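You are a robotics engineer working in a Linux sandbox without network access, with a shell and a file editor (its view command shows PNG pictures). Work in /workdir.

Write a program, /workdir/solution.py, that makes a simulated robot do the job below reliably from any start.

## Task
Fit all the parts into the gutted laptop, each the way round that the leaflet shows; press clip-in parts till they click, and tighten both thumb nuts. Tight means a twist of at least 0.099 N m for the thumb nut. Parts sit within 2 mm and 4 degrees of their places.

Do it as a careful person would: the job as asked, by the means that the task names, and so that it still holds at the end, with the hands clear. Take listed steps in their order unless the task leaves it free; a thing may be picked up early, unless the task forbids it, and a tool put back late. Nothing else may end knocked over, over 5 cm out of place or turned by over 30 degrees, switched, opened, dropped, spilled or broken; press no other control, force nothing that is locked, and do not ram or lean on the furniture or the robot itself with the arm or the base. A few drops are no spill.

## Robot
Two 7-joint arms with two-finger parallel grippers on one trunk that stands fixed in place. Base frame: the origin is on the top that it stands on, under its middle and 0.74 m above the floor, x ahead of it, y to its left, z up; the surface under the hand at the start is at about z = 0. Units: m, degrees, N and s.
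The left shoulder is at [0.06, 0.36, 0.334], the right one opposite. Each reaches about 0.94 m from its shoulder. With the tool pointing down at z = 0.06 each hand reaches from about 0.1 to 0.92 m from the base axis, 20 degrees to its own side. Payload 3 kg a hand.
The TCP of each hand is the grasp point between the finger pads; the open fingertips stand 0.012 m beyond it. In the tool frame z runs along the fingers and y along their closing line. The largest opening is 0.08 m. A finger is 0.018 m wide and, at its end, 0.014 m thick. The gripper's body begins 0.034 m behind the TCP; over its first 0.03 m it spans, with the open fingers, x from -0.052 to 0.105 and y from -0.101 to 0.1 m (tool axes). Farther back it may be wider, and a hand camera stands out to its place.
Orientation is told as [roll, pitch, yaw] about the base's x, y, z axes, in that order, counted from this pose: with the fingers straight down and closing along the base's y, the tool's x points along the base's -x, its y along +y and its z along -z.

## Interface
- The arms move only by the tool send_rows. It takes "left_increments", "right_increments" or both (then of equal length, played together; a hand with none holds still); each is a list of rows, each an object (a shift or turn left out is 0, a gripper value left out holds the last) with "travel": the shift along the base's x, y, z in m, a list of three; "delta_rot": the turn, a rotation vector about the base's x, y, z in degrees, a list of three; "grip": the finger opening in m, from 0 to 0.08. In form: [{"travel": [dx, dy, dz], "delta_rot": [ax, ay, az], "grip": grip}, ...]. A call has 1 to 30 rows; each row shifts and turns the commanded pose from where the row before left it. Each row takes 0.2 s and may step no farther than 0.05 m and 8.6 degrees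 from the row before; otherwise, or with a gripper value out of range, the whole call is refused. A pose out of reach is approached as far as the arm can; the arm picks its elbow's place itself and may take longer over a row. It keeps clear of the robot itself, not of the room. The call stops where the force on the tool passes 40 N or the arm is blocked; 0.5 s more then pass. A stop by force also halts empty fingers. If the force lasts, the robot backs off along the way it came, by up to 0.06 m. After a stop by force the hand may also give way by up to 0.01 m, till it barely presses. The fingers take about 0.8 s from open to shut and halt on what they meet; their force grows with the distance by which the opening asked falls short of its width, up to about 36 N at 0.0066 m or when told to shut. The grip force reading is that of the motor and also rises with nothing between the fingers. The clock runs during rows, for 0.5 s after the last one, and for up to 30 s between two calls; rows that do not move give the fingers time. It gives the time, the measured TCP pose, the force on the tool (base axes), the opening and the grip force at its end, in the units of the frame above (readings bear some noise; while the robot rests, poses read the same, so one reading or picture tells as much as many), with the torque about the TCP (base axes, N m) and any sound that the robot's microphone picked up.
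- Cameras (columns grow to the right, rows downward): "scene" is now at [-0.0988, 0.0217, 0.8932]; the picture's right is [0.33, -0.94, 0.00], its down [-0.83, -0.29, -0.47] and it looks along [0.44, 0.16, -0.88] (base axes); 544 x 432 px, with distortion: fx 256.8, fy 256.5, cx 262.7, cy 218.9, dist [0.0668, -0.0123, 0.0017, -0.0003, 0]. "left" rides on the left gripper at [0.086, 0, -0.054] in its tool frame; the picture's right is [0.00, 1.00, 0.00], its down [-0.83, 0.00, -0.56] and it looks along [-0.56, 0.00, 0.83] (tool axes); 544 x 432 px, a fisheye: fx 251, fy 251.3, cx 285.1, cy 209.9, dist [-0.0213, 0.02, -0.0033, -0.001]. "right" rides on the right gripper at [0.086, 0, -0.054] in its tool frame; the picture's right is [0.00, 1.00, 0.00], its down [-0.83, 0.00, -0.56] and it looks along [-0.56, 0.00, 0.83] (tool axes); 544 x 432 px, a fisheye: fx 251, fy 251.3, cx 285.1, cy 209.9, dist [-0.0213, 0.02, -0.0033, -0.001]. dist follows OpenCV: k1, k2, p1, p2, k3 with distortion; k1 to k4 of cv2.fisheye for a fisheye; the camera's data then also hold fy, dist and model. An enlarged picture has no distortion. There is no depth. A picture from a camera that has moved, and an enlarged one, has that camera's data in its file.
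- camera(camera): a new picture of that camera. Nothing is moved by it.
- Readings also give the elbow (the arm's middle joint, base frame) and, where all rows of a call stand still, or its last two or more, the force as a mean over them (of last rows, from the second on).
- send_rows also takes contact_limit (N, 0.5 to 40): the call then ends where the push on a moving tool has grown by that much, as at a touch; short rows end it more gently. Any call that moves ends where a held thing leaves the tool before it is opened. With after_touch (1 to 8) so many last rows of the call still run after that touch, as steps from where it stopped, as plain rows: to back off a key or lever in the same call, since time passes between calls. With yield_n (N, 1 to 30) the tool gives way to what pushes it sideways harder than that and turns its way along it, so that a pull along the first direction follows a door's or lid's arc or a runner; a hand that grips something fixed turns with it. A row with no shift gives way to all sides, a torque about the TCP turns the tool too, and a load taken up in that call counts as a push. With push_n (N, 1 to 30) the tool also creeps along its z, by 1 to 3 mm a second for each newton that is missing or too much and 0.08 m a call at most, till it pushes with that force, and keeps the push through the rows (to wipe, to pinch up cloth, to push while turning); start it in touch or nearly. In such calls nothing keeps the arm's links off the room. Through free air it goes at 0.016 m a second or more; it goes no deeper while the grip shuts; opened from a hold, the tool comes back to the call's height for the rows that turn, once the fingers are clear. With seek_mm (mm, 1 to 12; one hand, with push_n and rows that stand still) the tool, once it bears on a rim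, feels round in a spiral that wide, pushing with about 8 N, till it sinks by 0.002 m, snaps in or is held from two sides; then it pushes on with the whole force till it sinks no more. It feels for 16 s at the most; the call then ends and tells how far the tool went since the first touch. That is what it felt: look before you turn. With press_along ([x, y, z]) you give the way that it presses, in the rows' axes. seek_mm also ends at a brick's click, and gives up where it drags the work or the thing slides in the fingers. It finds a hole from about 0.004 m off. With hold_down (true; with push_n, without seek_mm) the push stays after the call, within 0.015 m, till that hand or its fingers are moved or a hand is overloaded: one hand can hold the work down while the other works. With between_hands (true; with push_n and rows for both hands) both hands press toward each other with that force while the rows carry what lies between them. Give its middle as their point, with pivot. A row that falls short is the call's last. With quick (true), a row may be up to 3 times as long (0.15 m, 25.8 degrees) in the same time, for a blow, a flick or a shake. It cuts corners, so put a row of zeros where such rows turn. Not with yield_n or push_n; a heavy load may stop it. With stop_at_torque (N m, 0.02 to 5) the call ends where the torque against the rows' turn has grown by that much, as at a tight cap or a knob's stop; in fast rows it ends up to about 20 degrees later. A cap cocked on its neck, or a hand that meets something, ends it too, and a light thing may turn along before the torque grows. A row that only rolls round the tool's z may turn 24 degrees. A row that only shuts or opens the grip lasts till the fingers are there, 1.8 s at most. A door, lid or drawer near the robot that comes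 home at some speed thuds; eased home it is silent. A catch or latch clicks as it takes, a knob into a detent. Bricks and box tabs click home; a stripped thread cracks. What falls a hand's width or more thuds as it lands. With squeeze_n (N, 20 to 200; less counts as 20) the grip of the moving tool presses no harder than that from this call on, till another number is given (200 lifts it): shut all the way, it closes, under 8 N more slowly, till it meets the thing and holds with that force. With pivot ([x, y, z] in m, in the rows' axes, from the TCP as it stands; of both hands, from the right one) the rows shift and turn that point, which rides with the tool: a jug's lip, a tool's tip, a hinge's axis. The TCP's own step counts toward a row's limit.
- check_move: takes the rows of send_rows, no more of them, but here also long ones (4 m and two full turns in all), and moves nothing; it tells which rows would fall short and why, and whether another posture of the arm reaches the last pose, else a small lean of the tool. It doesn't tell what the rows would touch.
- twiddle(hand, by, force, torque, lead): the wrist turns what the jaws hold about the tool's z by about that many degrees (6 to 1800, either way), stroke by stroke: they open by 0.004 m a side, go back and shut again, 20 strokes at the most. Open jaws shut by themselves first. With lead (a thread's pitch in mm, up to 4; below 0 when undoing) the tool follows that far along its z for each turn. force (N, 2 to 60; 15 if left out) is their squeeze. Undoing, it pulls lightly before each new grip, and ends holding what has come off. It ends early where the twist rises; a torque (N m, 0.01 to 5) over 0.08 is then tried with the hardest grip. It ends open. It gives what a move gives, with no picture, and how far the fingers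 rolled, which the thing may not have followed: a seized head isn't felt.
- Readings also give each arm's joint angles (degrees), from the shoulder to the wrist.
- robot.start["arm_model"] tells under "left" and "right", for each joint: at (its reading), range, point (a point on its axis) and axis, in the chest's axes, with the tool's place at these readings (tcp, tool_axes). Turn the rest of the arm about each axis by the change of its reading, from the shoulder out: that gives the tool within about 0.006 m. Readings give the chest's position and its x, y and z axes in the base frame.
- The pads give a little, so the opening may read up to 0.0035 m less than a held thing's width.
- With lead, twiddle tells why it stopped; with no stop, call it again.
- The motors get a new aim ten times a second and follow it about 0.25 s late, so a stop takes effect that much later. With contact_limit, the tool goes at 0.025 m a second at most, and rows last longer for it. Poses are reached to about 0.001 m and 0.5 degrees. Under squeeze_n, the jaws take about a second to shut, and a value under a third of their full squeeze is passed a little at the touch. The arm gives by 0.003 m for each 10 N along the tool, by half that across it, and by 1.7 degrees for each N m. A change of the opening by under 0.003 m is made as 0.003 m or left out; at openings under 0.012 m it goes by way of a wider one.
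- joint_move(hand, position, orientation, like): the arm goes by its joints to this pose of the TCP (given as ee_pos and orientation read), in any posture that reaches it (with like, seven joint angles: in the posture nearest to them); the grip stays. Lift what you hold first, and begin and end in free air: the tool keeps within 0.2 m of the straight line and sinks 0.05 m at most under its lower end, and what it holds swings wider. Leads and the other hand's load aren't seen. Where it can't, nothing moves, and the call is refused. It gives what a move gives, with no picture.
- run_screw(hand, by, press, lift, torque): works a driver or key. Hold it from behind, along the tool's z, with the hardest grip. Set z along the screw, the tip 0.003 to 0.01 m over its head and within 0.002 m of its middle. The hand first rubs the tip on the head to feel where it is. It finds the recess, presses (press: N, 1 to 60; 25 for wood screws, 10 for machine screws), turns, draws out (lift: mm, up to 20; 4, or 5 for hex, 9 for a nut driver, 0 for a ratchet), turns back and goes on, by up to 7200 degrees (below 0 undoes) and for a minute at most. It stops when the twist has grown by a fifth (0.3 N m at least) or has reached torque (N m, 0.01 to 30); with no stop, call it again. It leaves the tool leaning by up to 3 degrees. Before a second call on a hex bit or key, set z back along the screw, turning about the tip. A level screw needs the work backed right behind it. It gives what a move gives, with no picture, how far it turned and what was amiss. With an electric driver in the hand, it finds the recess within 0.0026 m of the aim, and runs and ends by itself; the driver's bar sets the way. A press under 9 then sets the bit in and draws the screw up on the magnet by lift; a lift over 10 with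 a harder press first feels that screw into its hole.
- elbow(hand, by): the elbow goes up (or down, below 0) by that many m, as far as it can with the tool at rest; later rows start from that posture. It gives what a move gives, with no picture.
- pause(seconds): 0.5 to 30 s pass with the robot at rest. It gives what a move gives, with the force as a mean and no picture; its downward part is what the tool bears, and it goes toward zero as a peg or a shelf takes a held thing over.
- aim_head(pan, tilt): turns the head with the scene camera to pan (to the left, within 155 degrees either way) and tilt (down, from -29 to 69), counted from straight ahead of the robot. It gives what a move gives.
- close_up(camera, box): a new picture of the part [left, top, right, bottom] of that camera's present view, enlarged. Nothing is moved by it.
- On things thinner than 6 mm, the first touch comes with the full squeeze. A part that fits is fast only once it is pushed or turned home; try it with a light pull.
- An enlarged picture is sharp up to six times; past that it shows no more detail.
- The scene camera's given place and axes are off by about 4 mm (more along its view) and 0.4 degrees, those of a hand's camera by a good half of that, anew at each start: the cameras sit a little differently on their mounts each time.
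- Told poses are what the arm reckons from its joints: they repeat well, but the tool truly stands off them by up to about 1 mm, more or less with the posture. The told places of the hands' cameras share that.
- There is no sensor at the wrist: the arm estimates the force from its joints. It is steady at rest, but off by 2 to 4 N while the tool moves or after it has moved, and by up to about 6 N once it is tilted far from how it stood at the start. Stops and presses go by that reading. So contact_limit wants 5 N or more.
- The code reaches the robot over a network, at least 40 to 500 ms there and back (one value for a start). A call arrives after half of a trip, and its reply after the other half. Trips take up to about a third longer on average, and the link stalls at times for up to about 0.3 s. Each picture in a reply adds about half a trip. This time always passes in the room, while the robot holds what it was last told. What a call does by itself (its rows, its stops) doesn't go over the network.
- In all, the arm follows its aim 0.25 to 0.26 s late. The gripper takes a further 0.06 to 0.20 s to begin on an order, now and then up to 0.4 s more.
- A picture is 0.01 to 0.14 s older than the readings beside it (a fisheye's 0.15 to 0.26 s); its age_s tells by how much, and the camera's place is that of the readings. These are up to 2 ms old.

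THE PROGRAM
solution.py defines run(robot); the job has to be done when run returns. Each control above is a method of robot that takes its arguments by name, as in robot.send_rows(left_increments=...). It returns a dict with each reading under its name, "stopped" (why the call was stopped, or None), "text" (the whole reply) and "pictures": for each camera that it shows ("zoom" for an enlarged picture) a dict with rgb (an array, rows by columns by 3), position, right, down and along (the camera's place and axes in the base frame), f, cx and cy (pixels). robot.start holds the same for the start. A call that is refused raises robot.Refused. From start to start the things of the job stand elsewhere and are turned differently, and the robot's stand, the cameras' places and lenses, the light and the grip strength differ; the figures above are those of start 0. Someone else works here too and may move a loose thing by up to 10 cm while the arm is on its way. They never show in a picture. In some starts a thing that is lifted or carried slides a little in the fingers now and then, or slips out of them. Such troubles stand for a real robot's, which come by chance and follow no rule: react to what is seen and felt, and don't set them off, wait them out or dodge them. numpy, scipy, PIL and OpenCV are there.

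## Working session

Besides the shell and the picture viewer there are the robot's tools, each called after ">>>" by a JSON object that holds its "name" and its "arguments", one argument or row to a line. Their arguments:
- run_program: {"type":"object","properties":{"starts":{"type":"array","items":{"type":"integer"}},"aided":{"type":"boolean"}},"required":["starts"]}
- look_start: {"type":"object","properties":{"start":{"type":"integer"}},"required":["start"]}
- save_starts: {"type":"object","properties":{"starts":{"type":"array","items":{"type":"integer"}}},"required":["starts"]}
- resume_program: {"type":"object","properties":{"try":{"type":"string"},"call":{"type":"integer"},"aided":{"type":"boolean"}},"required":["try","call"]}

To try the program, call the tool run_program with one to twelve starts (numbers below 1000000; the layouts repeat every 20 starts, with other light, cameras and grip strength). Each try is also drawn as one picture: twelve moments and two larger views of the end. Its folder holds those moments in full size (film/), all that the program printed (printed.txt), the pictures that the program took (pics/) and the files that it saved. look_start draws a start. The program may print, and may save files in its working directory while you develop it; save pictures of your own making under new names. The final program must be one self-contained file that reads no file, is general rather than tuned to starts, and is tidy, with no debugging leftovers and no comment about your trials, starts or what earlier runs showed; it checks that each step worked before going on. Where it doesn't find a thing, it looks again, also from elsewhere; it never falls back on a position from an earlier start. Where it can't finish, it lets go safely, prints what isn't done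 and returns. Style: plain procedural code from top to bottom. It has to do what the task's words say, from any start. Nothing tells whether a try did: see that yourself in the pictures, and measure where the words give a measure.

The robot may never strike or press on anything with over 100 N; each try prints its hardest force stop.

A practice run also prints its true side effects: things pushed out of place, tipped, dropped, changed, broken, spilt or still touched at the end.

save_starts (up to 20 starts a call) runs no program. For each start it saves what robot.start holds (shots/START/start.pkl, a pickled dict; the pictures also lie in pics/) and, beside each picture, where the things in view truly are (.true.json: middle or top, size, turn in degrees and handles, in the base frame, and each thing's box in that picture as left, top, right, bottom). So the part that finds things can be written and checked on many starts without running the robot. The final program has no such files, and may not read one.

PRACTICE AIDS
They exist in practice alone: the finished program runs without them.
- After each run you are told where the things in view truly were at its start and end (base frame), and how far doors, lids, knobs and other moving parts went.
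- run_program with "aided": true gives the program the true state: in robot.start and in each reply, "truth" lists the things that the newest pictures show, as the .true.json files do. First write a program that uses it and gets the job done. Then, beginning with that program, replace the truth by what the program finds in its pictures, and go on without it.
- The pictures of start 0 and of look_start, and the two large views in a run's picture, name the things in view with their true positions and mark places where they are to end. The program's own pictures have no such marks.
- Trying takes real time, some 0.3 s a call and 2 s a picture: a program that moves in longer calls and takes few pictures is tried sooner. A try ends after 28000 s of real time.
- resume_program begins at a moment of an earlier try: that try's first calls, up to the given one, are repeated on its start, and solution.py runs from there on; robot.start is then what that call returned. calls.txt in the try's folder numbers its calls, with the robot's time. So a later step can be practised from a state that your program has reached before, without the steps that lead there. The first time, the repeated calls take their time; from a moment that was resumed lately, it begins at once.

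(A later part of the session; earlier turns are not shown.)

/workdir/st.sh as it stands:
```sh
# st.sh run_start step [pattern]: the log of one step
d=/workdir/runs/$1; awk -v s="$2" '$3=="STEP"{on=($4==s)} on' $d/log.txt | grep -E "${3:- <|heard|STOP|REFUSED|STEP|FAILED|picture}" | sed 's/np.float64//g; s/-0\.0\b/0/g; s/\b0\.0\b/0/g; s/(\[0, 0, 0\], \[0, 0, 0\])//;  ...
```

```bash
cd /workdir; W=170 sh st.sh 085_start176 17 'join|<|STEP|SAY' | tail -22;  W=170 sh st.sh 085_start176 18 'join|<|STEP|SAY|picture' | head -14; awk -v a=1640 -v b=1672 '$1>=a && $1<=b {printf "%s:%s:%s ", $1,$2,substr($4,1,2)}' runs/084_start176/calls.txt; grep -h "join.*STOP.*force" runs/0[678]*_start*/log.txt | cut -c1-200
```

```text
1541 <best_plan (6.1, 'left', -91, '(0.00 0.00 17.20 | 180.00 0.00 90.00)', True, 36)
1541 <best_plan None
1542 join l 1.0 (269.3 -246.3 79.8) [0, -0.1, 179.1] F [1.4, -0.1, -3.1] gap 0.0586 gf 0 
1545 join l 1.0 (327.9 -246.4 69.5) [0, -0.2, 179.1] F [-0.4, 1.2, -2.0] gap 0.0554 gf 0.1 
1561 <pick (0.12 0.42 -0.01 | 0.11 0.06 0.17)
1562 join l 2.0 (362.0 164.3 70.0) [0.2, 0, -147.3] F [0.6, 0.8, -2.8] gap 0.0229 gf 29.2 
1563 joint_move REFUSED it found no way there; nothing moved
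1563 join l 3.0 (402.0 365.3 72.0) [-6.4, -8.9, 16.0] F [1.0, -0.5, -2.2] gap 0.0229 gf 29.5 
1564 joint_move REFUSED it found no way there; nothing moved
1564 join l 4.0 (330.5 434.3 66.6) [-8.1, -0.8, 97.3] F [1.3, 0.6, -1.2] gap 0.0229 gf 29.1 
1565 join l 5.0 (254.1 428.5 69.4) [0.1, 0.1, 178.2] F [2.4, 0.1, -2.5] gap 0.0229 gf 29.0 
1585 <set_in 4.7
1589 join l 1.0 (400.1 478.0 70.1) [0.1, -0.1, 40.5] F [2.5, 0.1, -3.4] gap 0.0299 gf 0.1 
1590 join l 5.0 (224.6 478.4 99.5) [0, 0, 118.5] F [0.3, 0.4, -1.9] gap 0.0299 gf 0 
1593 <inspect (0.08 -0.30 0.36 | -0.08 0.20 -0.04)
1593 <best_plan (3.6, 'left', -92, '(-0.00 -0.00 22.20 | -180.00 0.00 -120.00)', None, 0)
1594 join l 2.0 (400.6 476.7 70.0) [0.1, 0.2, -172.0] F [1.2, 2.5, -1.4] gap 0.06 gf 0.1 
1595 join l 7.0 (254.8 427.3 69.8) [0.3, -0.2, -31.9] F [1.6, 0.7, -2.1] gap 0.06 gf 0.1 
1600 <come_down ('left', '(255.11 426.90 31.30 | 179.89 0.20 148.22)')
1610 <push 30.5
1611 <press True
1611 <fit_part speaker
1611 STEP 18 speaker
1613 join l 9.0 (261.1 318.9 69.6) [0, -0.3, -62.1] F [1.1, 1.1, -1.9] gap 0 gf 23.7 
1614 join l 2.0 (378.1 -174.9 200.2) [-0.2, 0.2, -59.3] F [0.6, 0.4, -2.7] gap 0 gf 23.6 
1615 picture 275 left [ 0.357 -0.139 -0.002] 0.16
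1615 <locate ('speaker', '(355.76 -143.68 -1.49 | -0.00 -0.00 -74.11)')
1615 <best_plan (0.8, 'right', -74, '(0.00 -0.00 15.70 | 180.00 0.00 -0.00)', True, 62)
1615 <best_plan None
1616 join l 1.0 (491.0 116.2 423.0) [-0.2, -0.1, -52.2] F [0.8, -0.6, -1.8] gap 0 gf 23.4 
1617 join l 0 (434.1 262.9 534.9) [-0.1, -0.2, -48.4] F [1.2, 0.1, -2.7] gap 0 gf 23.5 
1618 join l 1.0 (296.0 360.2 645.9) [0.1, 0.1, -45.0] F [1.5, 0.7, -2.4] gap 0 gf 22.9 
1619 join r 2.0 (339.7 -86.3 79.8) [0.2, 0, 105.8] F [-1.0, 1.3, -0.5] gap 0 gf 21.7 
1621 picture 276 right [ 0.356 -0.144 0.007] 0.04270264264752374
1622 join r 1.0 (356.8 -143.1 70.4) [0.2, -0.1, 105.8] F [-2.1, 1.6, -0.6] gap 0.0798 gf 0 
1626 picture 277 right [ 0.356 -0.143 0.008] 0.04270264264752374
1640:2560.4:se 1641:2561.9:se 1642:2563.2:se 1643:2566.4:jo 1644:2567.8:se 1645:2567.9:cl 1646:2568.1:cl 1647:2570.8:jo 1648:2572.3:se 1649:2573.5:se 1650:2575.3:se 1651:2577.1:se 1652:2578.5:se 1653:2579.9:se 1654:2581.3:se 1655:2582.5:se 1656:2583.7:se 1657:2584.7:se 1658:2586.1:se 1659:2587.5:se 1660:2588.7:se 1661:2589.9:se 1662:2591.1:se 1663:2594.3:jo 1664:2596.7:jo 1665:2599.8:jo 1666:2602.5:jo 1667:2602.6:cl 1668:2607.0:jo 1669:2608.8:se 1670:2608.8:cl 1671:2610.0:jo 1672:2611.2:se   11     5 join l  18.0 t 14.0 (695.4 410.4 372.9) [-0.7, 0.7, 11.3] F [-4.3, 1.9, 1.8] gap 0.08 gf 0.1 STOP stopped (left hand): the force on the tool passed its limit at 44 N (the readings are from 
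  16     9 join l  3.0 t 23.4 (697.1 404.2 363.5) [0.1, 0.0, 4.1] F [0.2, 0.7, 0.0] gap 0.08 gf 0.1 STOP stopped (left hand): the force on the tool passed its limit at 40 N (the readings are from afte
  25    14 join l  12.0 t 35.9 (690.7 179.0 365.6) [0.3, -0.3, -15.3] F [-4.6, 2.8, 2.5] gap 0.08 gf 0.0 STOP stopped (left hand): the force on the tool passed its limit at 44 N (the readings are from
  32    19 join r  6.0 t 47.5 (690.1 -249.1 391.2) [-0.1, 0.1, 13.0] F [-5.4, -0.5, 0.3] gap 0.08 gf 0.0 STOP stopped (right hand): the force on the tool passed its limit at 46 N (the readings are fro
  41    25 join r  6.0 t 60.4 (696.7 -414.2 362.9) [0.1, 0.0, -4.6] F [-1.3, -0.5, 1.2] gap 0.08 gf 0.1 STOP stopped (right hand): the force on the tool passed its limit at 66 N (the readings are from
  49    29 join r  18.0 t 72.1 (691.4 -669.4 366.0) [0.0, 0.3, -25.7] F [-0.7, -1.0, -0.2] gap 0.08 gf 0.1 STOP stopped (right hand): the force on the tool passed its limit at 40 N (the readings are f
 755   613 join l  20.0 t 1056.0 (656.4 482.3 374.7) [0.1, -0.3, 60.5] F [-4.4, 2.1, -2.3] gap 0.0617 gf 0.1 STOP stopped (left hand): the force on the tool passed its limit at 40 N (the readings are 
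 764   617 join l  18.0 t 1069.8 (690.2 108.5 366.3) [-0.1, 0.1, 21.7] F [0.4, 0.3, -0.2] gap 0.0617 gf 0.0 STOP stopped (left hand): the force on the tool passed its limit at 40 N (the readings are f
 773   622 join r  19.0 t 1085.0 (670.3 -334.3 429.8) [-0.3, 0.0, 41.3] F [-1.8, -0.6, 0.1] gap 0.0 gf 0.0 STOP stopped (right hand): the force on the tool passed its limit at 40 N (the readings are f
 782   626 join r  24.0 t 1097.7 (667.7 -376.4 366.8) [0.0, 0.1, 44.0] F [-6.1, -0.1, 1.3] gap 0.0 gf 0.0 STOP stopped (right hand): the force on the tool passed its limit at 69 N (the readings are fr
 789   629 join r  18.0 t 1108.2 (695.3 -666.7 366.2) [0.3, 0.0, -15.5] F [-4.9, 0.7, 1.5] gap 0.0 gf 0.0 STOP stopped (right hand): the force on the tool passed its limit at 42 N (the readings are fr
 806   658 join l  3.0 t 1149.6 (697.8 402.1 364.0) [0.3, 0.1, 0.8] F [-7.2, 4.2, -0.1] gap 0.0617 gf 0.1 STOP stopped (left hand): the force on the tool passed its limit at 40 N (the readings are fro
 814   662 join l  5.0 t 1161.5 (656.2 278.3 361.6) [-0.1, 0.3, -58.5] F [-5.7, 0.2, -0.8] gap 0.0617 gf 0.0 STOP stopped (left hand): the force on the tool passed its limit at 40 N (the readings are 
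 822   666 join r  10.0 t 1174.7 (690.1 -172.3 398.5) [-0.2, -0.1, -12.2] F [-5.9, -1.6, 1.8] gap 0.0 gf 0.0 STOP stopped (right hand): the force on the tool passed its limit at 42 N (the readings are
 831   670 join r  20.0 t 1187.7 (673.5 -263.6 367.2) [-0.6, 0.1, -35.3] F [-6.1, -0.9, 1.9] gap 0.0 gf 0.0 STOP stopped (right hand): the force on the tool passed its limit at 42 N (the readings are 
 839   674 join r  23.0 t 1200.4 (674.0 -671.3 364.9) [-0.1, 0.3, -39.3] F [-4.6, 1.6, 1.4] gap 0.0 gf 0.0 STOP stopped (right hand): the force on the tool passed its limit at 40 N (the readings are f
 856   700 join l  19.0 t 1236.8 (655.8 481.7 372.6) [0.5, 0.4, 60.7] F [-4.1, 0.0, 1.1] gap 0.0617 gf 0.0 STOP stopped (left hand): the force on the tool passed its limit at 40 N (the readings are fr
 865   705 join l  18.0 t 1250.2 (690.4 108.5 367.2) [-0.2, 0.0, 21.9] F [0.2, -1.5, 0.0] gap 0.0617 gf 0.1 STOP stopped (left hand): the force on the tool passed its limit at 40 N (the readings are f
 874   710 join r  19.0 t 1265.2 (670.1 -334.7 428.8) [-0.2, 0.2, 41.7] F [-0.6, 0.5, 1.2] gap 0.0 gf 0.0 STOP stopped (right hand): the force on the tool passed its limit at 40 N (the readings are fr
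 883   715 join r  24.0 t 1280.3 (666.6 -376.0 365.2) [0.3, 0.0, 44.5] F [-1.7, -1.5, 0.4] gap 0.0 gf 0.0 STOP stopped (right hand): the force on the tool passed its limit at 51 N (the readings are fr
 890   718 join r  18.0 t 1292.4 (695.2 -667.4 366.6) [0.2, -0.1, -15.8] F [-5.9, -0.2, 1.1] gap 0.0 gf 0.1 STOP stopped (right hand): the force on the tool passed its limit at 40 N (the readings are 
 904   740 join l  3.0 t 1326.7 (698.2 397.4 363.1) [0.0, -0.1, 0.3] F [-0.6, 0.8, 0.2] gap 0.0617 gf 0.1 STOP stopped (left hand): the force on the tool passed its limit at 40 N (the readings are fro
 912   745 join l  4.0 t 1338.9 (655.9 278.3 362.0) [-0.1, 0.1, -58.7] F [-4.6, -1.1, 0.1] gap 0.0617 gf 0.2 STOP stopped (left hand): the force on the tool passed its limit at 40 N (the readings are 
 920   749 join r  10.0 t 1352.8 (690.7 -172.1 398.6) [0.4, -0.5, -12.2] F [-4.6, -1.4, 0.7] gap 0.0 gf 0.0 STOP stopped (right hand): the force on the tool passed its limit at 40 N (the readings are 
 929   754 join r  20.0 t 1366.1 (673.3 -263.7 366.8) [-0.2, 0.0, -35.4] F [-3.9, -0.3, 0.3] gap 0.0 gf 0.0 STOP stopped (right hand): the force on the tool passed its limit at 40 N (the readings are 
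 937   758 join r  24.0 t 1377.3 (672.9 -669.9 366.0) [-0.1, 0.4, -40.4] F [-3.4, 0.7, 1.9] gap 0.0 gf 0.1 STOP stopped (right hand): the force on the tool passed its limit at 40 N (the readings are f
 954   781 join l  19.0 t 1416.1 (656.8 476.9 373.7) [0.8, 0.1, 59.1] F [-1.3, 1.2, -1.0] gap 0.0617 gf 0.1 STOP stopped (left hand): the force on the tool passed its limit at 73 N (the readings are f
 963   786 join l  17.0 t 1430.3 (689.8 106.7 366.5) [0.2, 0.1, 21.5] F [-2.9, 0.8, -0.7] gap 0.0617 gf 0.0 STOP stopped (left hand): the force on the tool passed its limit at 40 N (the readings are f
 972   791 join r  19.0 t 1447.6 (670.3 -334.6 429.8) [-0.1, 0.0, 41.6] F [-1.5, 0.5, 0.1] gap 0.0 gf 0.1 STOP stopped (right hand): the force on the tool passed its limit at 40 N (the readings are fr
 981   795 join r  24.0 t 1461.9 (666.2 -370.8 366.2) [-0.1, 0.0, 45.3] F [-2.9, 1.2, 0.6] gap 0.0 gf 0.1 STOP stopped (right hand): the force on the tool passed its limit at 40 N (the readings are fr
 988   799 join r  18.0 t 1473.8 (695.3 -666.4 366.4) [0.2, 0.0, -15.9] F [-6.5, 1.8, 1.0] gap 0.0 gf 0.0 STOP stopped (right hand): the force on the tool passed its limit at 40 N (the readings are fr
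1004   818 join l  3.0 t 1508.8 (698.0 397.8 362.5) [0.3, 0.0, 0.5] F [0.9, 0.1, 0.3] gap 0.0617 gf 0.0 STOP stopped (left hand): the force on the tool passed its limit at 40 N (the readings are from 
1012   821 join l  4.0 t 1521.4 (656.0 278.0 362.7) [-0.2, 0.3, -58.3] F [0.1, -0.2, 0.5] gap 0.0617 gf 0.1 STOP stopped (left hand): the force on the tool passed its limit at 40 N (the readings are f
1020   825 join r  10.0 t 1535.6 (690.1 -172.6 398.9) [-0.1, 0.2, -12.1] F [-6.6, -0.6, 1.2] gap 0.0 gf 0.1 STOP stopped (right hand): the force on the tool passed its limit at 40 N (the readings are 
1029   830 join r  21.0 t 1549.9 (673.5 -264.0 367.4) [0.0, -0.1, -35.4] F [-4.1, 0.1, 0.1] gap 0.0 gf 0.1 STOP stopped (right hand): the force on the tool passed its limit at 40 N (the readings are f
1037   833 join r  24.0 t 1562.8 (672.8 -670.5 365.8) [0.1, 0.1, -40.4] F [-2.6, 1.2, 0.7] gap 0.0 gf 0.1 STOP stopped (right hand): the force on the tool passed its limit at 40 N (the readings are fr
1054   854 join l  20.0 t 1599.9 (656.9 477.9 374.2) [0.1, 0.0, 59.7] F [-2.1, 2.5, 0.3] gap 0.0617 gf 0.0 STOP stopped (left hand): the force on the tool passed its limit at 62 N (the readings are fr
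1063   857 join l  18.0 t 1613.8 (690.0 108.9 365.8) [0.3, 0.0, 22.0] F [0.5, 0.3, -1.3] gap 0.0617 gf 0.0 STOP stopped (left hand): the force on the tool passed its limit at 40 N (the readings are fr
1072   861 join r  19.0 t 1630.2 (671.0 -333.7 429.2) [-0.2, -0.2, 41.2] F [-2.4, 1.3, 0.7] gap 0.0 gf 0.0 STOP stopped (right hand): the force on the tool passed its limit at 40 N (the readings are f
1081   866 join r  24.0 t 1644.2 (667.0 -375.7 365.4) [0.1, 0.2, 44.5] F [-2.4, 1.6, 1.4] gap 0.0 gf 0.0 STOP stopped (right hand): the force on the tool passed its limit at 53 N (the readings are fro
1088   869 join r  18.0 t 1654.9 (695.5 -666.7 366.6) [-0.1, -0.1, -15.7] F [-3.7, 1.2, 2.0] gap 0.0 gf 0.1 STOP stopped (right hand): the force on the tool passed its limit at 40 N (the readings are 
1102   883 join l  3.0 t 1686.6 (698.1 398.6 363.9) [-0.2, -0.1, 0.4] F [-2.7, 3.2, 0.7] gap 0.0617 gf 0.0 STOP stopped (left hand): the force on the tool passed its limit at 40 N (the readings are fr
1110   887 join l  4.0 t 1699.0 (655.9 278.3 362.5) [0.1, 0.3, -58.9] F [-0.9, 1.3, -0.1] gap 0.0617 gf 0.0 STOP stopped (left hand): the force on the tool passed its limit at 40 N (the readings are f
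1118   891 join r  10.0 t 1712.0 (690.4 -172.8 398.2) [0.2, 0.1, -12.3] F [-8.9, -0.2, 0.7] gap 0.0 gf 0.0 STOP stopped (right hand): the force on the tool passed its limit at 43 N (the readings are f
1127   895 join r  20.0 t 1726.6 (673.6 -263.5 366.2) [-0.4, -0.2, -35.5] F [-4.4, -0.2, -0.1] gap 0.0 gf 0.1 STOP stopped (right hand): the force on the tool passed its limit at 40 N (the readings ar
1135   898 join r  25.0 t 1739.7 (672.9 -669.1 365.8) [0.2, 0.0, -40.5] F [-3.3, 0.4, 1.1] gap 0.0 gf 0.1 STOP stopped (right hand): the force on the tool passed its limit at 40 N (the readings are fr
1152   916 join l  20.0 t 1776.2 (658.9 474.6 373.1) [-1.1, 0.3, 57.9] F [-9.9, 0.9, -0.3] gap 0.0617 gf 0.1 STOP stopped (left hand): the force on the tool passed its limit at 108 N (the readings are
1161   920 join l  18.0 t 1790.0 (690.4 108.4 366.9) [0.4, -0.2, 21.9] F [-0.3, 0.9, -1.3] gap 0.0617 gf 0.1 STOP stopped (left hand): the force on the tool passed its limit at 40 N (the readings are 
1170   924 join r  19.0 t 1805.1 (670.8 -334.6 429.1) [-0.4, 0.1, 41.2] F [-4.8, 0.9, 0.2] gap 0.0 gf 0.1 STOP stopped (right hand): the force on the tool passed its limit at 48 N (the readings are fr
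1179   927 join r  24.0 t 1817.5 (666.1 -371.4 366.3) [-0.1, 0.3, 45.5] F [-2.8, 0.4, -0.5] gap 0.0 gf 0.1 STOP stopped (right hand): the force on the tool passed its limit at 40 N (the readings are f
1186   930 join r  18.0 t 1828.2 (695.4 -666.3 366.0) [0.0, -0.1, -15.7] F [-4.9, 0.6, 1.6] gap 0.0 gf 0.0 STOP stopped (right hand): the force on the tool passed its limit at 40 N (the readings are f
1206   953 join l  3.0 t 1873.1 (698.1 400.9 364.3) [0.0, 0.0, 0.3] F [-8.7, 3.4, 1.1] gap 0.0617 gf 0.0 STOP stopped (left hand): the force on the tool passed its limit at 40 N (the readings are from
1214   956 join l  4.0 t 1885.2 (656.1 278.0 362.7) [0.0, 0.0, -58.4] F [0.2, 1.4, -0.4] gap 0.0617 gf 0.0 STOP stopped (left hand): the force on the tool passed its limit at 40 N (the readings are fr
1222   960 join r  10.0 t 1898.3 (690.6 -173.4 398.7) [0.0, -0.3, -11.7] F [-4.8, -0.5, 0.5] gap 0.0 gf 0.0 STOP stopped (right hand): the force on the tool passed its limit at 40 N (the readings are 
1231   964 join r  20.0 t 1911.3 (673.6 -263.0 366.9) [-0.1, 0.0, -35.3] F [-2.5, 0.5, 1.7] gap 0.0 gf 0.2 STOP stopped (right hand): the force on the tool passed its limit at 40 N (the readings are f
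1239   967 join r  22.0 t 1924.1 (680.5 -676.4 365.3) [0.5, -0.8, -34.6] F [-5.1, 1.6, -2.3] gap 0.0 gf 0.2 STOP stopped (right hand): the force on the tool passed its limit at 40 N (the readings are 
1252   980 join l  19.0 t 1951.4 (655.8 479.6 372.2) [1.0, 0.6, 59.8] F [-5.8, 3.5, -2.1] gap 0.0617 gf 0.0 STOP stopped (left hand): the force on the tool passed its limit at 63 N (the readings are f
1261   983 join l  18.0 t 1965.2 (690.2 107.6 366.0) [0.3, 0.0, 21.6] F [-5.8, 3.4, 0.3] gap 0.0617 gf 0.1 STOP stopped (left hand): the force on the tool passed its limit at 40 N (the readings are fr
1270   988 join r  19.0 t 1981.2 (672.2 -334.5 428.3) [-0.8, -0.4, 40.7] F [-3.0, -1.1, 0.2] gap 0.0 gf 0.1 STOP stopped (right hand): the force on the tool passed its limit at 52 N (the readings are 
1279   992 join r  24.0 t 1995.2 (666.6 -374.9 365.9) [-0.1, 0.1, 44.7] F [-2.3, -0.2, -0.1] gap 0.0 gf 0.0 STOP stopped (right hand): the force on the tool passed its limit at 40 N (the readings are 
< truncated lines 98-284 >
...: the force on the tool passed its limit at 40 N (the readings are fro
3704  2496 join l  18.0 t 6227.3 (690.2 110.4 366.1) [0.0, 0.2, 22.0] F [-5.0, 3.2, 0.9] gap 0.0 gf 0.1 STOP stopped (left hand): the force on the tool passed its limit at 40 N (the readings are from 
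3713  2499 join r  19.0 t 6242.2 (670.8 -336.1 428.1) [-0.4, -0.1, 41.5] F [-2.9, -0.4, 1.4] gap 0.0 gf 0.0 STOP stopped (right hand): the force on the tool passed its limit at 43 N (the readings are 
3722  2503 join r  24.0 t 6256.1 (667.4 -373.9 366.0) [-0.2, -0.3, 44.5] F [-5.0, -0.2, 2.1] gap 0.0 gf 0.0 STOP stopped (right hand): the force on the tool passed its limit at 40 N (the readings are 
3729  2506 join r  18.0 t 6266.6 (695.7 -667.4 366.5) [0.2, -0.4, -15.7] F [-5.3, 0.4, 3.5] gap 0.0 gf 0.1 STOP stopped (right hand): the force on the tool passed its limit at 40 N (the readings are f
3737  2512 join l  4.0 t 6284.3 (698.4 396.1 364.2) [-0.7, -0.9, 1.6] F [-6.9, 2.0, 2.6] gap 0.0 gf 0.2 STOP stopped (left hand): the force on the tool passed its limit at 71 N (the readings are from 
3745  2515 join l  5.0 t 6296.2 (656.4 278.6 362.6) [0.4, 0.1, -58.7] F [0.7, 0.5, -1.4] gap 0.0 gf 0.2 STOP stopped (left hand): the force on the tool passed its limit at 40 N (the readings are from 
3753  2519 join r  10.0 t 6309.5 (690.5 -174.0 399.3) [0.2, -0.3, -12.4] F [-2.2, 0.5, 1.4] gap 0.0 gf 0.0 STOP stopped (right hand): the force on the tool passed its limit at 40 N (the readings are f
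3762  2523 join r  20.0 t 6323.1 (673.9 -263.4 366.0) [-0.3, 0.0, -35.2] F [-2.9, 0.4, 1.0] gap 0.0 gf 0.1 STOP stopped (right hand): the force on the tool passed its limit at 40 N (the readings are f
3770  2526 join r  25.0 t 6334.5 (672.4 -669.0 365.3) [0.2, -0.2, -41.1] F [-2.8, -0.8, 1.4] gap 0.0 gf 0.0 STOP stopped (right hand): the force on the tool passed its limit at 40 N (the readings are 
3779  2533 join l  20.0 t 6354.4 (657.5 474.6 375.7) [-0.3, 0.4, 58.5] F [-15.4, 7.2, 5.8] gap 0.0 gf 0.1 STOP stopped (left hand): the force on the tool passed its limit at 92 N (the readings are fro
3788  2536 join l  18.0 t 6367.7 (690.2 109.4 366.8) [0.2, 0.1, 21.9] F [-0.4, 0.7, -0.7] gap 0.0 gf 0.1 STOP stopped (left hand): the force on the tool passed its limit at 40 N (the readings are from
3797  2540 join r  19.0 t 6383.0 (670.0 -335.2 429.6) [-0.2, 0.3, 41.9] F [-3.8, 0.2, 0.8] gap 0.0 gf 0.1 STOP stopped (right hand): the force on the tool passed its limit at 40 N (the readings are fr
3806  2544 join r  24.0 t 6396.2 (667.7 -376.9 366.6) [-0.5, 0.1, 44.2] F [-2.1, 0.6, 2.2] gap 0.0 gf 0.0 STOP stopped (right hand): the force on the tool passed its limit at 70 N (the readings are fr
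3813  2547 join r  18.0 t 6408.0 (695.8 -666.6 367.8) [0.3, -0.6, -16.7] F [-1.1, -0.1, 2.0] gap 0.0 gf 0.0 STOP stopped (right hand): the force on the tool passed its limit at 74 N (the readings are 
3821  2553 join l  5.0 t 6425.1 (697.9 400.1 363.8) [-0.1, 0.1, 0.7] F [-3.5, 2.5, 0.0] gap 0.0 gf 0.1 STOP stopped (left hand): the force on the tool passed its limit at 40 N (the readings are from a
3829  2556 join l  4.0 t 6437.3 (656.0 278.2 361.8) [-0.1, 0.2, -58.6] F [-0.7, -0.3, -1.1] gap 0.0 gf 0.0 STOP stopped (left hand): the force on the tool passed its limit at 40 N (the readings are fr
3837  2560 join r  10.0 t 6450.6 (690.5 -174.0 398.7) [-0.2, -0.1, -11.9] F [-5.7, -0.5, 1.6] gap 0.0 gf 0.0 STOP stopped (right hand): the force on the tool passed its limit at 45 N (the readings are
3846  2563 join r  20.0 t 6464.1 (675.0 -265.7 366.5) [-0.5, 0.1, -33.2] F [-2.3, 1.0, 2.4] gap 0.0 gf 0.1 STOP stopped (right hand): the force on the tool passed its limit at 70 N (the readings are f
3854  2566 join r  24.0 t 6476.8 (674.5 -669.9 365.2) [0.0, 0.1, -39.3] F [-2.9, 0.1, 1.8] gap 0.0 gf 0.1 STOP stopped (right hand): the force on the tool passed its limit at 40 N (the readings are fr
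3863  2573 join l  21.0 t 6496.1 (659.1 473.0 372.0) [-1.1, -0.4, 57.9] F [-8.0, 2.5, -0.9] gap 0.0 gf 0.1 STOP stopped (left hand): the force on the tool passed its limit at 104 N (the readings are f
3872  2577 join l  18.0 t 6509.3 (690.3 108.4 366.9) [-0.1, 0.0, 22.0] F [-1.1, 0.7, -1.8] gap 0.0 gf 0.1 STOP stopped (left hand): the force on the tool passed its limit at 40 N (the readings are fro
3881  2581 join r  19.0 t 6523.5 (670.1 -336.3 430.9) [-0.3, 0.3, 41.7] F [-2.2, 0.1, 1.8] gap 0.0 gf 0.0 STOP stopped (right hand): the force on the tool passed its limit at 40 N (the readings are fr
3890  2585 join r  25.0 t 6536.4 (669.5 -378.4 367.3) [-1.4, -0.6, 43.9] F [-8.9, 1.6, 3.4] gap 0.0 gf 0.1 STOP stopped (right hand): the force on the tool passed its limit at 71 N (the readings are f
3897  2588 join r  18.0 t 6547.0 (694.8 -666.5 365.3) [-0.1, 0.1, -15.7] F [-1.7, -0.1, 1.3] gap 0.0 gf 0.0 STOP stopped (right hand): the force on the tool passed its limit at 41 N (the readings are 
3905  2594 join l  3.0 t 6562.9 (698.1 400.4 364.1) [0.1, 0.1, 0.4] F [-10.7, 3.1, 0.6] gap 0.0 gf 0.1 STOP stopped (left hand): the force on the tool passed its limit at 40 N (the readings are from a
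3913  2598 join l  5.0 t 6574.6 (656.1 278.3 362.5) [0.3, 0.2, -58.7] F [2.4, 0.5, -2.1] gap 0.0 gf 0.1 STOP stopped (left hand): the force on the tool passed its limit at 40 N (the readings are from 
3921  2602 join r  10.0 t 6587.0 (690.4 -173.2 399.0) [-0.1, -0.1, -12.0] F [-7.3, -4.5, 1.9] gap 0.0 gf 0.0 STOP stopped (right hand): the force on the tool passed its limit at 42 N (the readings are
3930  2606 join r  20.0 t 6600.7 (673.2 -264.6 367.8) [-0.4, 0.2, -35.4] F [-3.4, 0.8, 0.9] gap 0.0 gf 0.1 STOP stopped (right hand): the force on the tool passed its limit at 40 N (the readings are f
3938  2609 join r  24.0 t 6613.5 (672.9 -669.9 365.6) [-0.2, 0.2, -40.2] F [-1.6, -0.3, 0.5] gap 0.0 gf 0.1 STOP stopped (right hand): the force on the tool passed its limit at 40 N (the readings are 
3947  2616 join l  20.0 t 6632.1 (656.6 483.6 373.4) [-0.1, -0.1, 60.7] F [-2.4, 0.8, -2.3] gap 0.0 gf 0.2 STOP stopped (left hand): the force on the tool passed its limit at 40 N (the readings are fr
3956  2620 join l  18.0 t 6645.4 (690.4 108.8 366.9) [0.0, 0.0, 21.8] F [-2.0, 0.6, -0.2] gap 0.0 gf 0.0 STOP stopped (left hand): the force on the tool passed its limit at 40 N (the readings are from
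3965  2624 join r  19.0 t 6660.6 (670.1 -335.3 428.8) [-0.2, 0.2, 41.8] F [-0.7, -0.3, 0.7] gap 0.0 gf 0.0 STOP stopped (right hand): the force on the tool passed its limit at 40 N (the readings are f
3974  2627 join r  24.0 t 6674.6 (666.6 -373.3 366.4) [-0.1, 0.2, 44.8] F [-2.3, 0.0, 1.4] gap 0.0 gf 0.0 STOP stopped (right hand): the force on the tool passed its limit at 40 N (the readings are fr
3981  2630 join r  18.0 t 6686.4 (695.4 -665.9 366.3) [0.1, -0.3, -15.7] F [-4.6, -0.4, 3.4] gap 0.0 gf 0.1 STOP stopped (right hand): the force on the tool passed its limit at 40 N (the readings are 
3989  2636 join l  4.0 t 6702.9 (698.4 396.3 364.9) [-0.7, -1.0, 1.5] F [-8.0, 1.8, 2.4] gap 0.0 gf 0.1 STOP stopped (left hand): the force on the tool passed its limit at 72 N (the readings are from 
3997  2639 join l  5.0 t 6714.7 (656.2 279.5 362.3) [0.0, 0.4, -58.3] F [-6.2, 0.1, -1.7] gap 0.0 gf 0.0 STOP stopped (left hand): the force on the tool passed its limit at 40 N (the readings are from
4005  2643 join r  10.0 t 6730.1 (690.9 -171.9 399.3) [0.5, -0.6, -11.9] F [-1.7, -0.3, 2.4] gap 0.0 gf 0.1 STOP stopped (right hand): the force on the tool passed its limit at 46 N (the readings are 
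4014  2646 join r  20.0 t 6743.3 (673.4 -262.4 367.6) [-0.3, -0.2, -35.4] F [-3.6, -1.4, 1.5] gap 0.0 gf 0.0 STOP stopped (right hand): the force on the tool passed its limit at 40 N (the readings are
4022  2649 join r  24.0 t 6755.9 (673.0 -668.8 365.4) [0.0, 0.1, -40.4] F [-2.1, -0.2, 0.6] gap 0.0 gf 0.1 STOP stopped (right hand): the force on the tool passed its limit at 40 N (the readings are f
4031  2657 join l  19.0 t 6776.4 (656.3 480.9 372.5) [0.8, 0.1, 60.0] F [-4.4, 3.4, -2.0] gap 0.0 gf 0.0 STOP stopped (left hand): the force on the tool passed its limit at 40 N (the readings are from
4040  2661 join l  18.0 t 6789.8 (690.0 109.7 367.8) [0.1, 0.2, 22.1] F [-5.2, 2.3, 0.1] gap 0.0 gf 0.1 STOP stopped (left hand): the force on the tool passed its limit at 40 N (the readings are from 
4049  2664 join r  19.0 t 6804.9 (670.2 -335.0 429.7) [-0.4, 0.1, 41.6] F [-2.3, 0.3, 1.2] gap 0.0 gf 0.1 STOP stopped (right hand): the force on the tool passed its limit at 40 N (the readings are fr
4058  2668 join r  24.0 t 6819.0 (667.9 -376.4 366.9) [-0.5, -0.2, 44.1] F [-2.9, -1.9, 1.4] gap 0.0 gf 0.1 STOP stopped (right hand): the force on the tool passed its limit at 94 N (the readings are 
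4065  2671 join r  18.0 t 6830.8 (695.4 -667.2 366.1) [0.1, -0.2, -15.9] F [-1.9, 1.1, 1.8] gap 0.0 gf 0.0 STOP stopped (right hand): the force on the tool passed its limit at 40 N (the readings are f
4073  2677 join l  3.0 t 6847.9 (698.2 398.6 363.1) [-0.1, 0.0, 0.5] F [-3.0, 2.6, -1.2] gap 0.0 gf 0.1 STOP stopped (left hand): the force on the tool passed its limit at 40 N (the readings are from 
4081  2680 join l  5.0 t 6860.6 (656.0 277.5 362.0) [-0.1, 0.2, -58.4] F [-4.6, 1.0, -1.9] gap 0.0 gf 0.1 STOP stopped (left hand): the force on the tool passed its limit at 40 N (the readings are fro
4089  2683 join r  10.0 t 6875.3 (690.3 -174.1 399.2) [0.1, -0.1, -12.1] F [-5.5, 0.4, 2.9] gap 0.0 gf 0.1 STOP stopped (right hand): the force on the tool passed its limit at 42 N (the readings are f
4098  2687 join r  20.0 t 6889.7 (673.4 -264.5 367.4) [-0.1, 0.0, -35.6] F [-3.3, -0.1, -0.2] gap 0.0 gf 0.1 STOP stopped (right hand): the force on the tool passed its limit at 40 N (the readings are
4106  2690 join r  25.0 t 6901.8 (672.8 -668.9 365.4) [0.1, 0.0, -40.6] F [-3.3, 0.8, 1.0] gap 0.0 gf 0.2 STOP stopped (right hand): the force on the tool passed its limit at 40 N (the readings are fr
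4115  2697 join l  20.0 t 6920.9 (656.5 483.6 374.4) [-0.1, 0.1, 60.6] F [-1.9, 1.4, -2.6] gap 0.0 gf 0.1 STOP stopped (left hand): the force on the tool passed its limit at 40 N (the readings are fro
4124  2700 join l  18.0 t 6934.8 (690.3 109.7 367.6) [-0.2, -0.1, 22.1] F [-1.2, 0.7, 0.0] gap 0.0 gf 0.1 STOP stopped (left hand): the force on the tool passed its limit at 40 N (the readings are fro
4133  2704 join r  19.0 t 6950.8 (669.8 -335.3 429.9) [-0.1, 0.3, 41.9] F [-3.6, 0.3, 0.3] gap 0.0 gf 0.0 STOP stopped (right hand): the force on the tool passed its limit at 40 N (the readings are fr
4142  2707 join r  23.0 t 6963.3 (667.9 -375.7 367.1) [0.3, 0.3, 43.4] F [-5.7, 0.8, 0.4] gap 0.0 gf 0.2 STOP stopped (right hand): the force on the tool passed its limit at 100 N (the readings are fr
4149  2710 join r  18.0 t 6973.9 (695.7 -667.4 366.3) [0.1, -0.6, -15.7] F [-4.9, 0.4, 2.4] gap 0.0 gf 0.1 STOP stopped (right hand): the force on the tool passed its limit at 40 N (the readings are f
4157  2716 join l  3.0 t 6989.9 (698.1 399.1 364.9) [0.0, -0.1, 0.5] F [-9.7, 4.8, 1.7] gap 0.0 gf 0.0 STOP stopped (left hand): the force on the tool passed its limit at 40 N (the readings are from a
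4165  2719 join l  4.0 t 7001.7 (656.3 278.0 363.0) [-0.4, 0.0, -58.0] F [-2.6, 0.9, -0.1] gap 0.0 gf 0.0 STOP stopped (left hand): the force on the tool passed its limit at 40 N (the readings are fro
4173  2722 join r  9.0 t 7015.2 (690.1 -172.7 397.4) [-0.3, 0.1, -12.4] F [-3.6, -0.6, 0.7] gap 0.0 gf 0.0 STOP stopped (right hand): the force on the tool passed its limit at 49 N (the readings are f
4182  2725 join r  20.0 t 7028.1 (673.4 -264.4 367.2) [0.0, 0.0, -35.5] F [-5.0, -0.8, 2.5] gap 0.0 gf 0.0 STOP stopped (right hand): the force on the tool passed its limit at 40 N (the readings are f
4190  2728 join r  24.0 t 7039.6 (681.3 -675.1 363.1) [1.1, -1.2, -34.4] F [-0.4, 1.1, -0.3] gap 0.0 gf 0.0 STOP stopped (right hand): the force on the tool passed its limit at 56 N (the readings are 
4199  2734 join l  19.0 t 7061.4 (655.7 482.5 371.9) [1.0, 0.3, 60.4] F [-7.6, 2.7, -1.0] gap 0.0 gf 0.0 STOP stopped (left hand): the force on the tool passed its limit at 45 N (the readings are from
4208  2738 join l  18.0 t 7075.7 (690.3 111.3 367.2) [0.0, 0.0, 21.9] F [-1.1, 0.0, -0.3] gap 0.0 gf 0.0 STOP stopped (left hand): the force on the tool passed its limit at 40 N (the readings are from
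4217  2742 join r  19.0 t 7091.3 (670.3 -336.7 429.6) [-0.3, 0.1, 41.6] F [-3.2, 0.2, 1.8] gap 0.0 gf 0.1 STOP stopped (right hand): the force on the tool passed its limit at 40 N (the readings are fr
4226  2746 join r  24.0 t 7105.3 (667.7 -377.4 365.6) [-0.2, 0.0, 43.6] F [-1.4, 0.0, 0.8] gap 0.0 gf 0.0 STOP stopped (right hand): the force on the tool passed its limit at 72 N (the readings are fr
4233  2748 join r  18.0 t 7115.6 (695.2 -666.7 366.3) [0.2, 0.0, -15.6] F [-4.1, -0.5, 2.1] gap 0.0 gf 0.0 STOP stopped (right hand): the force on the tool passed its limit at 40 N (the readings are f
4241  2754 join l  5.0 t 7132.9 (698.3 402.1 364.5) [-0.2, 0.0, 0.0] F [-7.8, 0.6, 1.8] gap 0.0 gf 0.1 STOP stopped (left hand): the force on the tool passed its limit at 40 N (the readings are from a
4249  2757 join l  3.0 t 7144.7 (656.0 279.2 362.5) [-0.3, 0.1, -58.3] F [-2.0, 0.1, -2.3] gap 0.0 gf 0.1 STOP stopped (left hand): the force on the tool passed its limit at 40 N (the readings are fro
4257  2761 join r  10.0 t 7158.6 (690.3 -174.1 398.2) [-0.2, 0.0, -12.2] F [-6.4, -3.5, 2.2] gap 0.0 gf 0.0 STOP stopped (right hand): the force on the tool passed its limit at 43 N (the readings are 
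4266  2764 join r  20.0 t 7173.0 (673.4 -264.6 365.6) [-0.2, 0.0, -35.5] F [-4.4, 0.4, 0.2] gap 0.0 gf 0.1 STOP stopped (right hand): the force on the tool passed its limit at 40 N (the readings are f
4274  2767 join r  24.0 t 7185.8 (681.3 -677.2 364.3) [1.3, -1.9, -32.3] F [-2.5, 0.4, -1.3] gap 0.0 gf 0.1 STOP stopped (right hand): the force on the tool passed its limit at 52 N (the readings are 
1986   223 join l  46.0 t 846.1 (530.3 457.3 184.5) [-0.6, 0.1, 56.6] F [-2.1, -3.9, 5.9] gap 0.0 gf 25.0 STOP stopped (left hand): the force on the tool passed its limit at 50 N (the readings are fro
1990   225 join l  17.0 t 856.1 (290.9 774.9 215.4) [-0.1, 0.3, 138.4] F [-3.3, -3.2, 2.7] gap 0.0 gf 25.1 STOP stopped (left hand): the force on the tool passed its limit at 40 N (the readings are fr
2039   271 join r  96.0 t 974.0 (465.6 -318.6 315.1) [24.5, -26.0, 129.1] F [-2.9, -2.1, 0.0] gap 0.076 gf 0.1 STOP stopped (right hand): the force on the tool passed its limit at 40 N (the readings a
2541   801 join l  7.0 t 2326.8 (306.4 801.3 194.9) [1.8, -1.3, 65.2] F [1.1, -1.4, 1.3] gap 0.0754 gf 0.0 STOP stopped (left hand): the force on the tool passed its limit at 42 N (the readings are fr
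2545   803 join l  17.0 t 2335.4 (291.5 775.1 215.9) [0.2, -0.1, 138.5] F [0.1, -0.5, 1.0] gap 0.0754 gf 0.0 STOP stopped (left hand): the force on the tool passed its limit at 40 N (the readings are 
```

```bash
cd /workdir && grep -c "join.*STOP.*force" runs/0[678]*_start*/log.txt | grep -v ':0$'
```

```text
runs/065_start42/log.txt:316
runs/073_start135/log.txt:3
runs/074_start126/log.txt:2
```

```bash
cd /workdir && sh build.sh && python dev/unused.py; wc -l dev/main.py; cat src/90_run.py
```

```text
unused global run
long [] 2043 lines
2042 dev/main.py
# ---------------------------------------------------------------- the job

TRIES = 10


def is_small(kind):
    """Whether the part is one that fits through narrow places and is easily upset."""
    return radius(MODELS[kind]) < 0.03


def look_round(robot):
    """Measure the room, once more with the arms out of the way, and find the laptop and the parts."""
    measure_room(robot)
    for hand in HANDS:
        tool = tool_pose(hand)
        glide(robot, hand, frame((-0.02 * (tool[0, 3] > 0.4), 0, max(0, OVER_ALL - tool[2, 3]))) @ tool)
    for hand in HANDS:
        park(robot, hand)
    measure_room(robot)
    take_stock(robot, ["laptop", *GRIPS], 90 * ("laptop" in seen))
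    if not seen["laptop"]:
        raise Trouble("the laptop is not in sight")
    laptop["pose"] = laptop["home"] = seen["laptop"][0][1]
    for kind in GRIPS.keys() - {"main board"}:      # what is not in sight may lie under the board
        seen[kind] += [(0, levelled(pose, 0)) for _, pose in seen["main board"][:1]]
    add_to_laptop([])


def take(robot, kind, seat):
    """Find the part and pick it up in a grip that suits its seat; first move it out of a corner or set it right."""
    for bother in (6, 10, 15, 25, 25, 25):
        name, part, view = locate(robot, kind)
        upset, among = name in UPSET or step["reversed"], in_laptop(part[:3, 3], 0.03)
        options = for_either_hand(rolling_grips(name, part)) if upset else seatings(kind, seat, laptop["pose"])
        rough = for_either_hand(rough_grips(name))
        exact, rough = (narrowed(name, options), narrowed(name, rough)) if among else (options, rough)
        cost, hand, pose, hold = best_plan(name, variants(name, part), exact, view)
        cost, fetcher, _, loose = best_plan(name, [part], rough, view, cost - options[0][0] - bother)
        if cost > 12 and is_small(name) and elbow_room(part[None, :3, 3]) < 0.1:
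            fetcher, loose = cramped_grip(name, part, view) or (fetcher, loose)
        place = clear_place(robot, fetcher, name, part, loose, options) if fetcher else None
        if place is not None:
            pick(robot, fetcher, name, part, loose)
            lay_down(robot, fetcher, place @ loose["tool"])
        elif hand and upset:
            roll_over(robot, hand, name, pose, hold)
        elif hand:
            pick(robot, hand, kind, pose, hold)
            return hand
        elif is_small(name) and kind != "speaker":
            rake_out(robot, name, part, view)
        else:
            draw_out(robot, name, part)
    raise Trouble(f"the {kind} cannot be brought within a good grip")


def bring(robot, kind, seat):
    """Take a part and leave it in its seat; a nut is screwed down at once."""
    options = seatings(kind, seat, laptop["pose"])
    if not options or options[0][0] > 5 and not step["failed"]:
        slide_laptop(robot, seats()[len(laptop["fitted"]):][:4])
    if not seatings(kind, seat, laptop["pose"]):
        raise Trouble(f"no hand reaches the place of the {kind}")
    hand = take(robot, kind, seat)
    step.update(heard=len(sounds), pressed=0, tight=False, over=0)
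    if kind == "thumb nut":
        left = set_in(robot, hand, seat, 7 * MM)
        step["reversed"] = left < 1.8 * MM
        if step["reversed"]:
            raise Trouble("the thumb nut slides over the thread and seems to be upside down")
        step["hand"] = hand
        step["tight"] = screw_down(robot, hand, left)
    else:
        resting, leeway = (1.5, 0) if kind not in CLIP_IN else (2.6, 1.9) if is_small(kind) else (4.5, 0)
        left = set_in(robot, hand, seat, arms[hand]["load"]["early"] + resting * MM, leeway * MM)
        step.update(hand=hand, over=min(left, 2 * MM) * (kind in CLIP_IN))
        let_go(robot, hand, 1.2 * MM if kind in HEMMED_IN else 3 * MM)


def fit_part(robot, kind, seat):
    """Bring a part to its seat unless it lies there already, see that it lies right, and make it fast."""
    if not step["hand"]:
        bring(robot, kind, seat)
    place = inspect(robot, step["hand"], kind, seat, step["over"])
    if place is None and (snapped(step["heard"]) and kind in CLIP_IN or step["tight"]):
        place = seat
    if place is None:
        find_laptop(robot)
        place = inspect(robot, step["hand"], kind, seat, step["over"])
    if place is None or step["pressed"] > 2:
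        step.update(hand=None, reversed=kind in BLOCKS and place is not None)
        seen[kind].insert(0, (1, laptop["pose"] @ seat))
        raise Trouble(f"the {kind} does not lie right in its place")
    down = place[2, 3] < seat[2, 3] + 1.5 * MM
    if kind == "thumb nut":
        step["tight"] = step["tight"] and down or tighten_again(robot, seat, place)
        home = step["tight"]
    else:
        step["pressed"] += 1
        home = kind == "heat sink" and down or press(robot, kind, levelled(place, seat[2, 3]))
    if not home:
        raise Trouble(f"the {kind} does not go home")
    laptop["fitted"].append((kind, levelled(place, seat[2, 3])))
    add_to_laptop(moved(MODELS[kind], laptop["fitted"][-1][1]))


def recover(robot):
    """Put back what is still held, note where a part that slipped out has fallen, and lift the hands."""
    for hand in HANDS:
        load = arms[hand]["load"]
        if holding(hand):
            lay_down(robot, hand, load["home"])
        elif load:
            fallen, arms[hand]["load"] = tool_pose(hand) @ load["pose"], None
            if load["exact"] and apart(fallen, laptop["pose"] @ step["seat"]) < 0.02:
                step["hand"] = hand
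            else:
                seen[proper(load["kind"])].insert(0, (1, levelled(fallen, 0)))
            rise(robot, hand)
            grip(robot, hand, 0.04)     # a card may still hang between the fingers by its faces
        rise(robot, hand)
    if laptop["lost"]:
        find_laptop(robot)


def persist(robot, tries, action, *arguments):
    """Try an action till it works, putting things in order before each try; tell whether it worked."""
    for _ in range(tries):
        try:
            recover(robot)
            action(robot, *arguments)
            return True
        except (Trouble, robot.Refused, ValueError, LookupError, cv2.error) as trouble:
            print(f"Trouble: {trouble}.")
    return False


def seats():
    return [(kind, frame(np.array(foot) * MM)) for kind, *foot in STEPS]


def get_ready(robot):
    now.update(robot.start)
    learn_arms(robot.start)
    return persist(robot, 2, look_round) and sum(persist(robot, 3, calibrate, hand) for hand in HANDS[::-1]) > 0


def do_step(robot, kind, seat):
    step.update(seat=seat, failed=[], absent=[], wary=1, hand=None, reversed=False, rolling=np.zeros(3))
    step.update(heard=len(sounds), pressed=0, tight=False, over=0)
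    return persist(robot, TRIES, fit_part, kind, seat)


def press_again(robot, kind, place):
    """See that no later step has lifted a fitted part."""
    step["heard"] = len(sounds)
    if not press(robot, kind, place, clicked=True):
        raise Trouble(f"the {kind} does not go home")


def run(robot):
    """Do the leaflet's steps in their order, draw both arms back, and tell what is left undone."""
    if get_ready(robot) and all(do_step(robot, kind, seat) for kind, seat in seats()):
        for kind, place in laptop["fitted"][::-1]:
            if kind in EASILY_LIFTED and not persist(robot, 3, press_again, kind, place):
                print(f"Not done: seeing that the {kind} is still home.")
    for hand in HANDS:
        if not persist(robot, 2, park, hand) and arms[hand]["load"]:
            lower(robot, hand, at_height(tool_pose(hand), TIP))
            let_go(robot, hand, 4 * MM)
    for kind, _ in seats()[len(laptop["fitted"]):]:
        print(f"Not done: the {kind}.")
```

```bash
cd /workdir && diff -r src_083 src
```

```text
diff -r src_083/20_models.py src/20_models.py
133a134
> EASILY_LIFTED = ("main board", "hinge cover")           # the fingers work close beside these in later steps
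diff -r src_083/70_handling.py src/70_handling.py
397,398c397,398
< def press(robot, kind, place):
<     """Press a part in its place; tell whether it is home."""
---
> def press(robot, kind, place, clicked=False):
>     """Press a part in its place; tell whether it is home, as a clip-in part is only once it has clicked."""
404c404
<     return snapped(step["heard"]) if kind in CLIP_IN else gap < 1.5 * MM
---
>     return gap < 1.5 * MM if kind not in CLIP_IN else snapped(step["heard"]) or clicked and gap < MM
diff -r src_083/90_run.py src/90_run.py
154,157c154,158
< def press_board(robot):
<     """Nothing holds the main board down, so see that no later step has lifted it."""
<     if not press(robot, *laptop["fitted"][0]):
<         raise Trouble("the main board does not go home")
---
> def press_again(robot, kind, place):
>     """See that no later step has lifted a fitted part."""
>     step["heard"] = len(sounds)
>     if not press(robot, kind, place, clicked=True):
>         raise Trouble(f"the {kind} does not go home")
163,164c164,166
<         if not persist(robot, 3, press_board):
<             print("Not done: seeing that the main board is still home.")
---
>         for kind, place in laptop["fitted"][::-1]:
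>             if kind in EASILY_LIFTED and not persist(robot, 3, press_again, kind, place):
>                 print(f"Not done: seeing that the {kind} is still home.")
```

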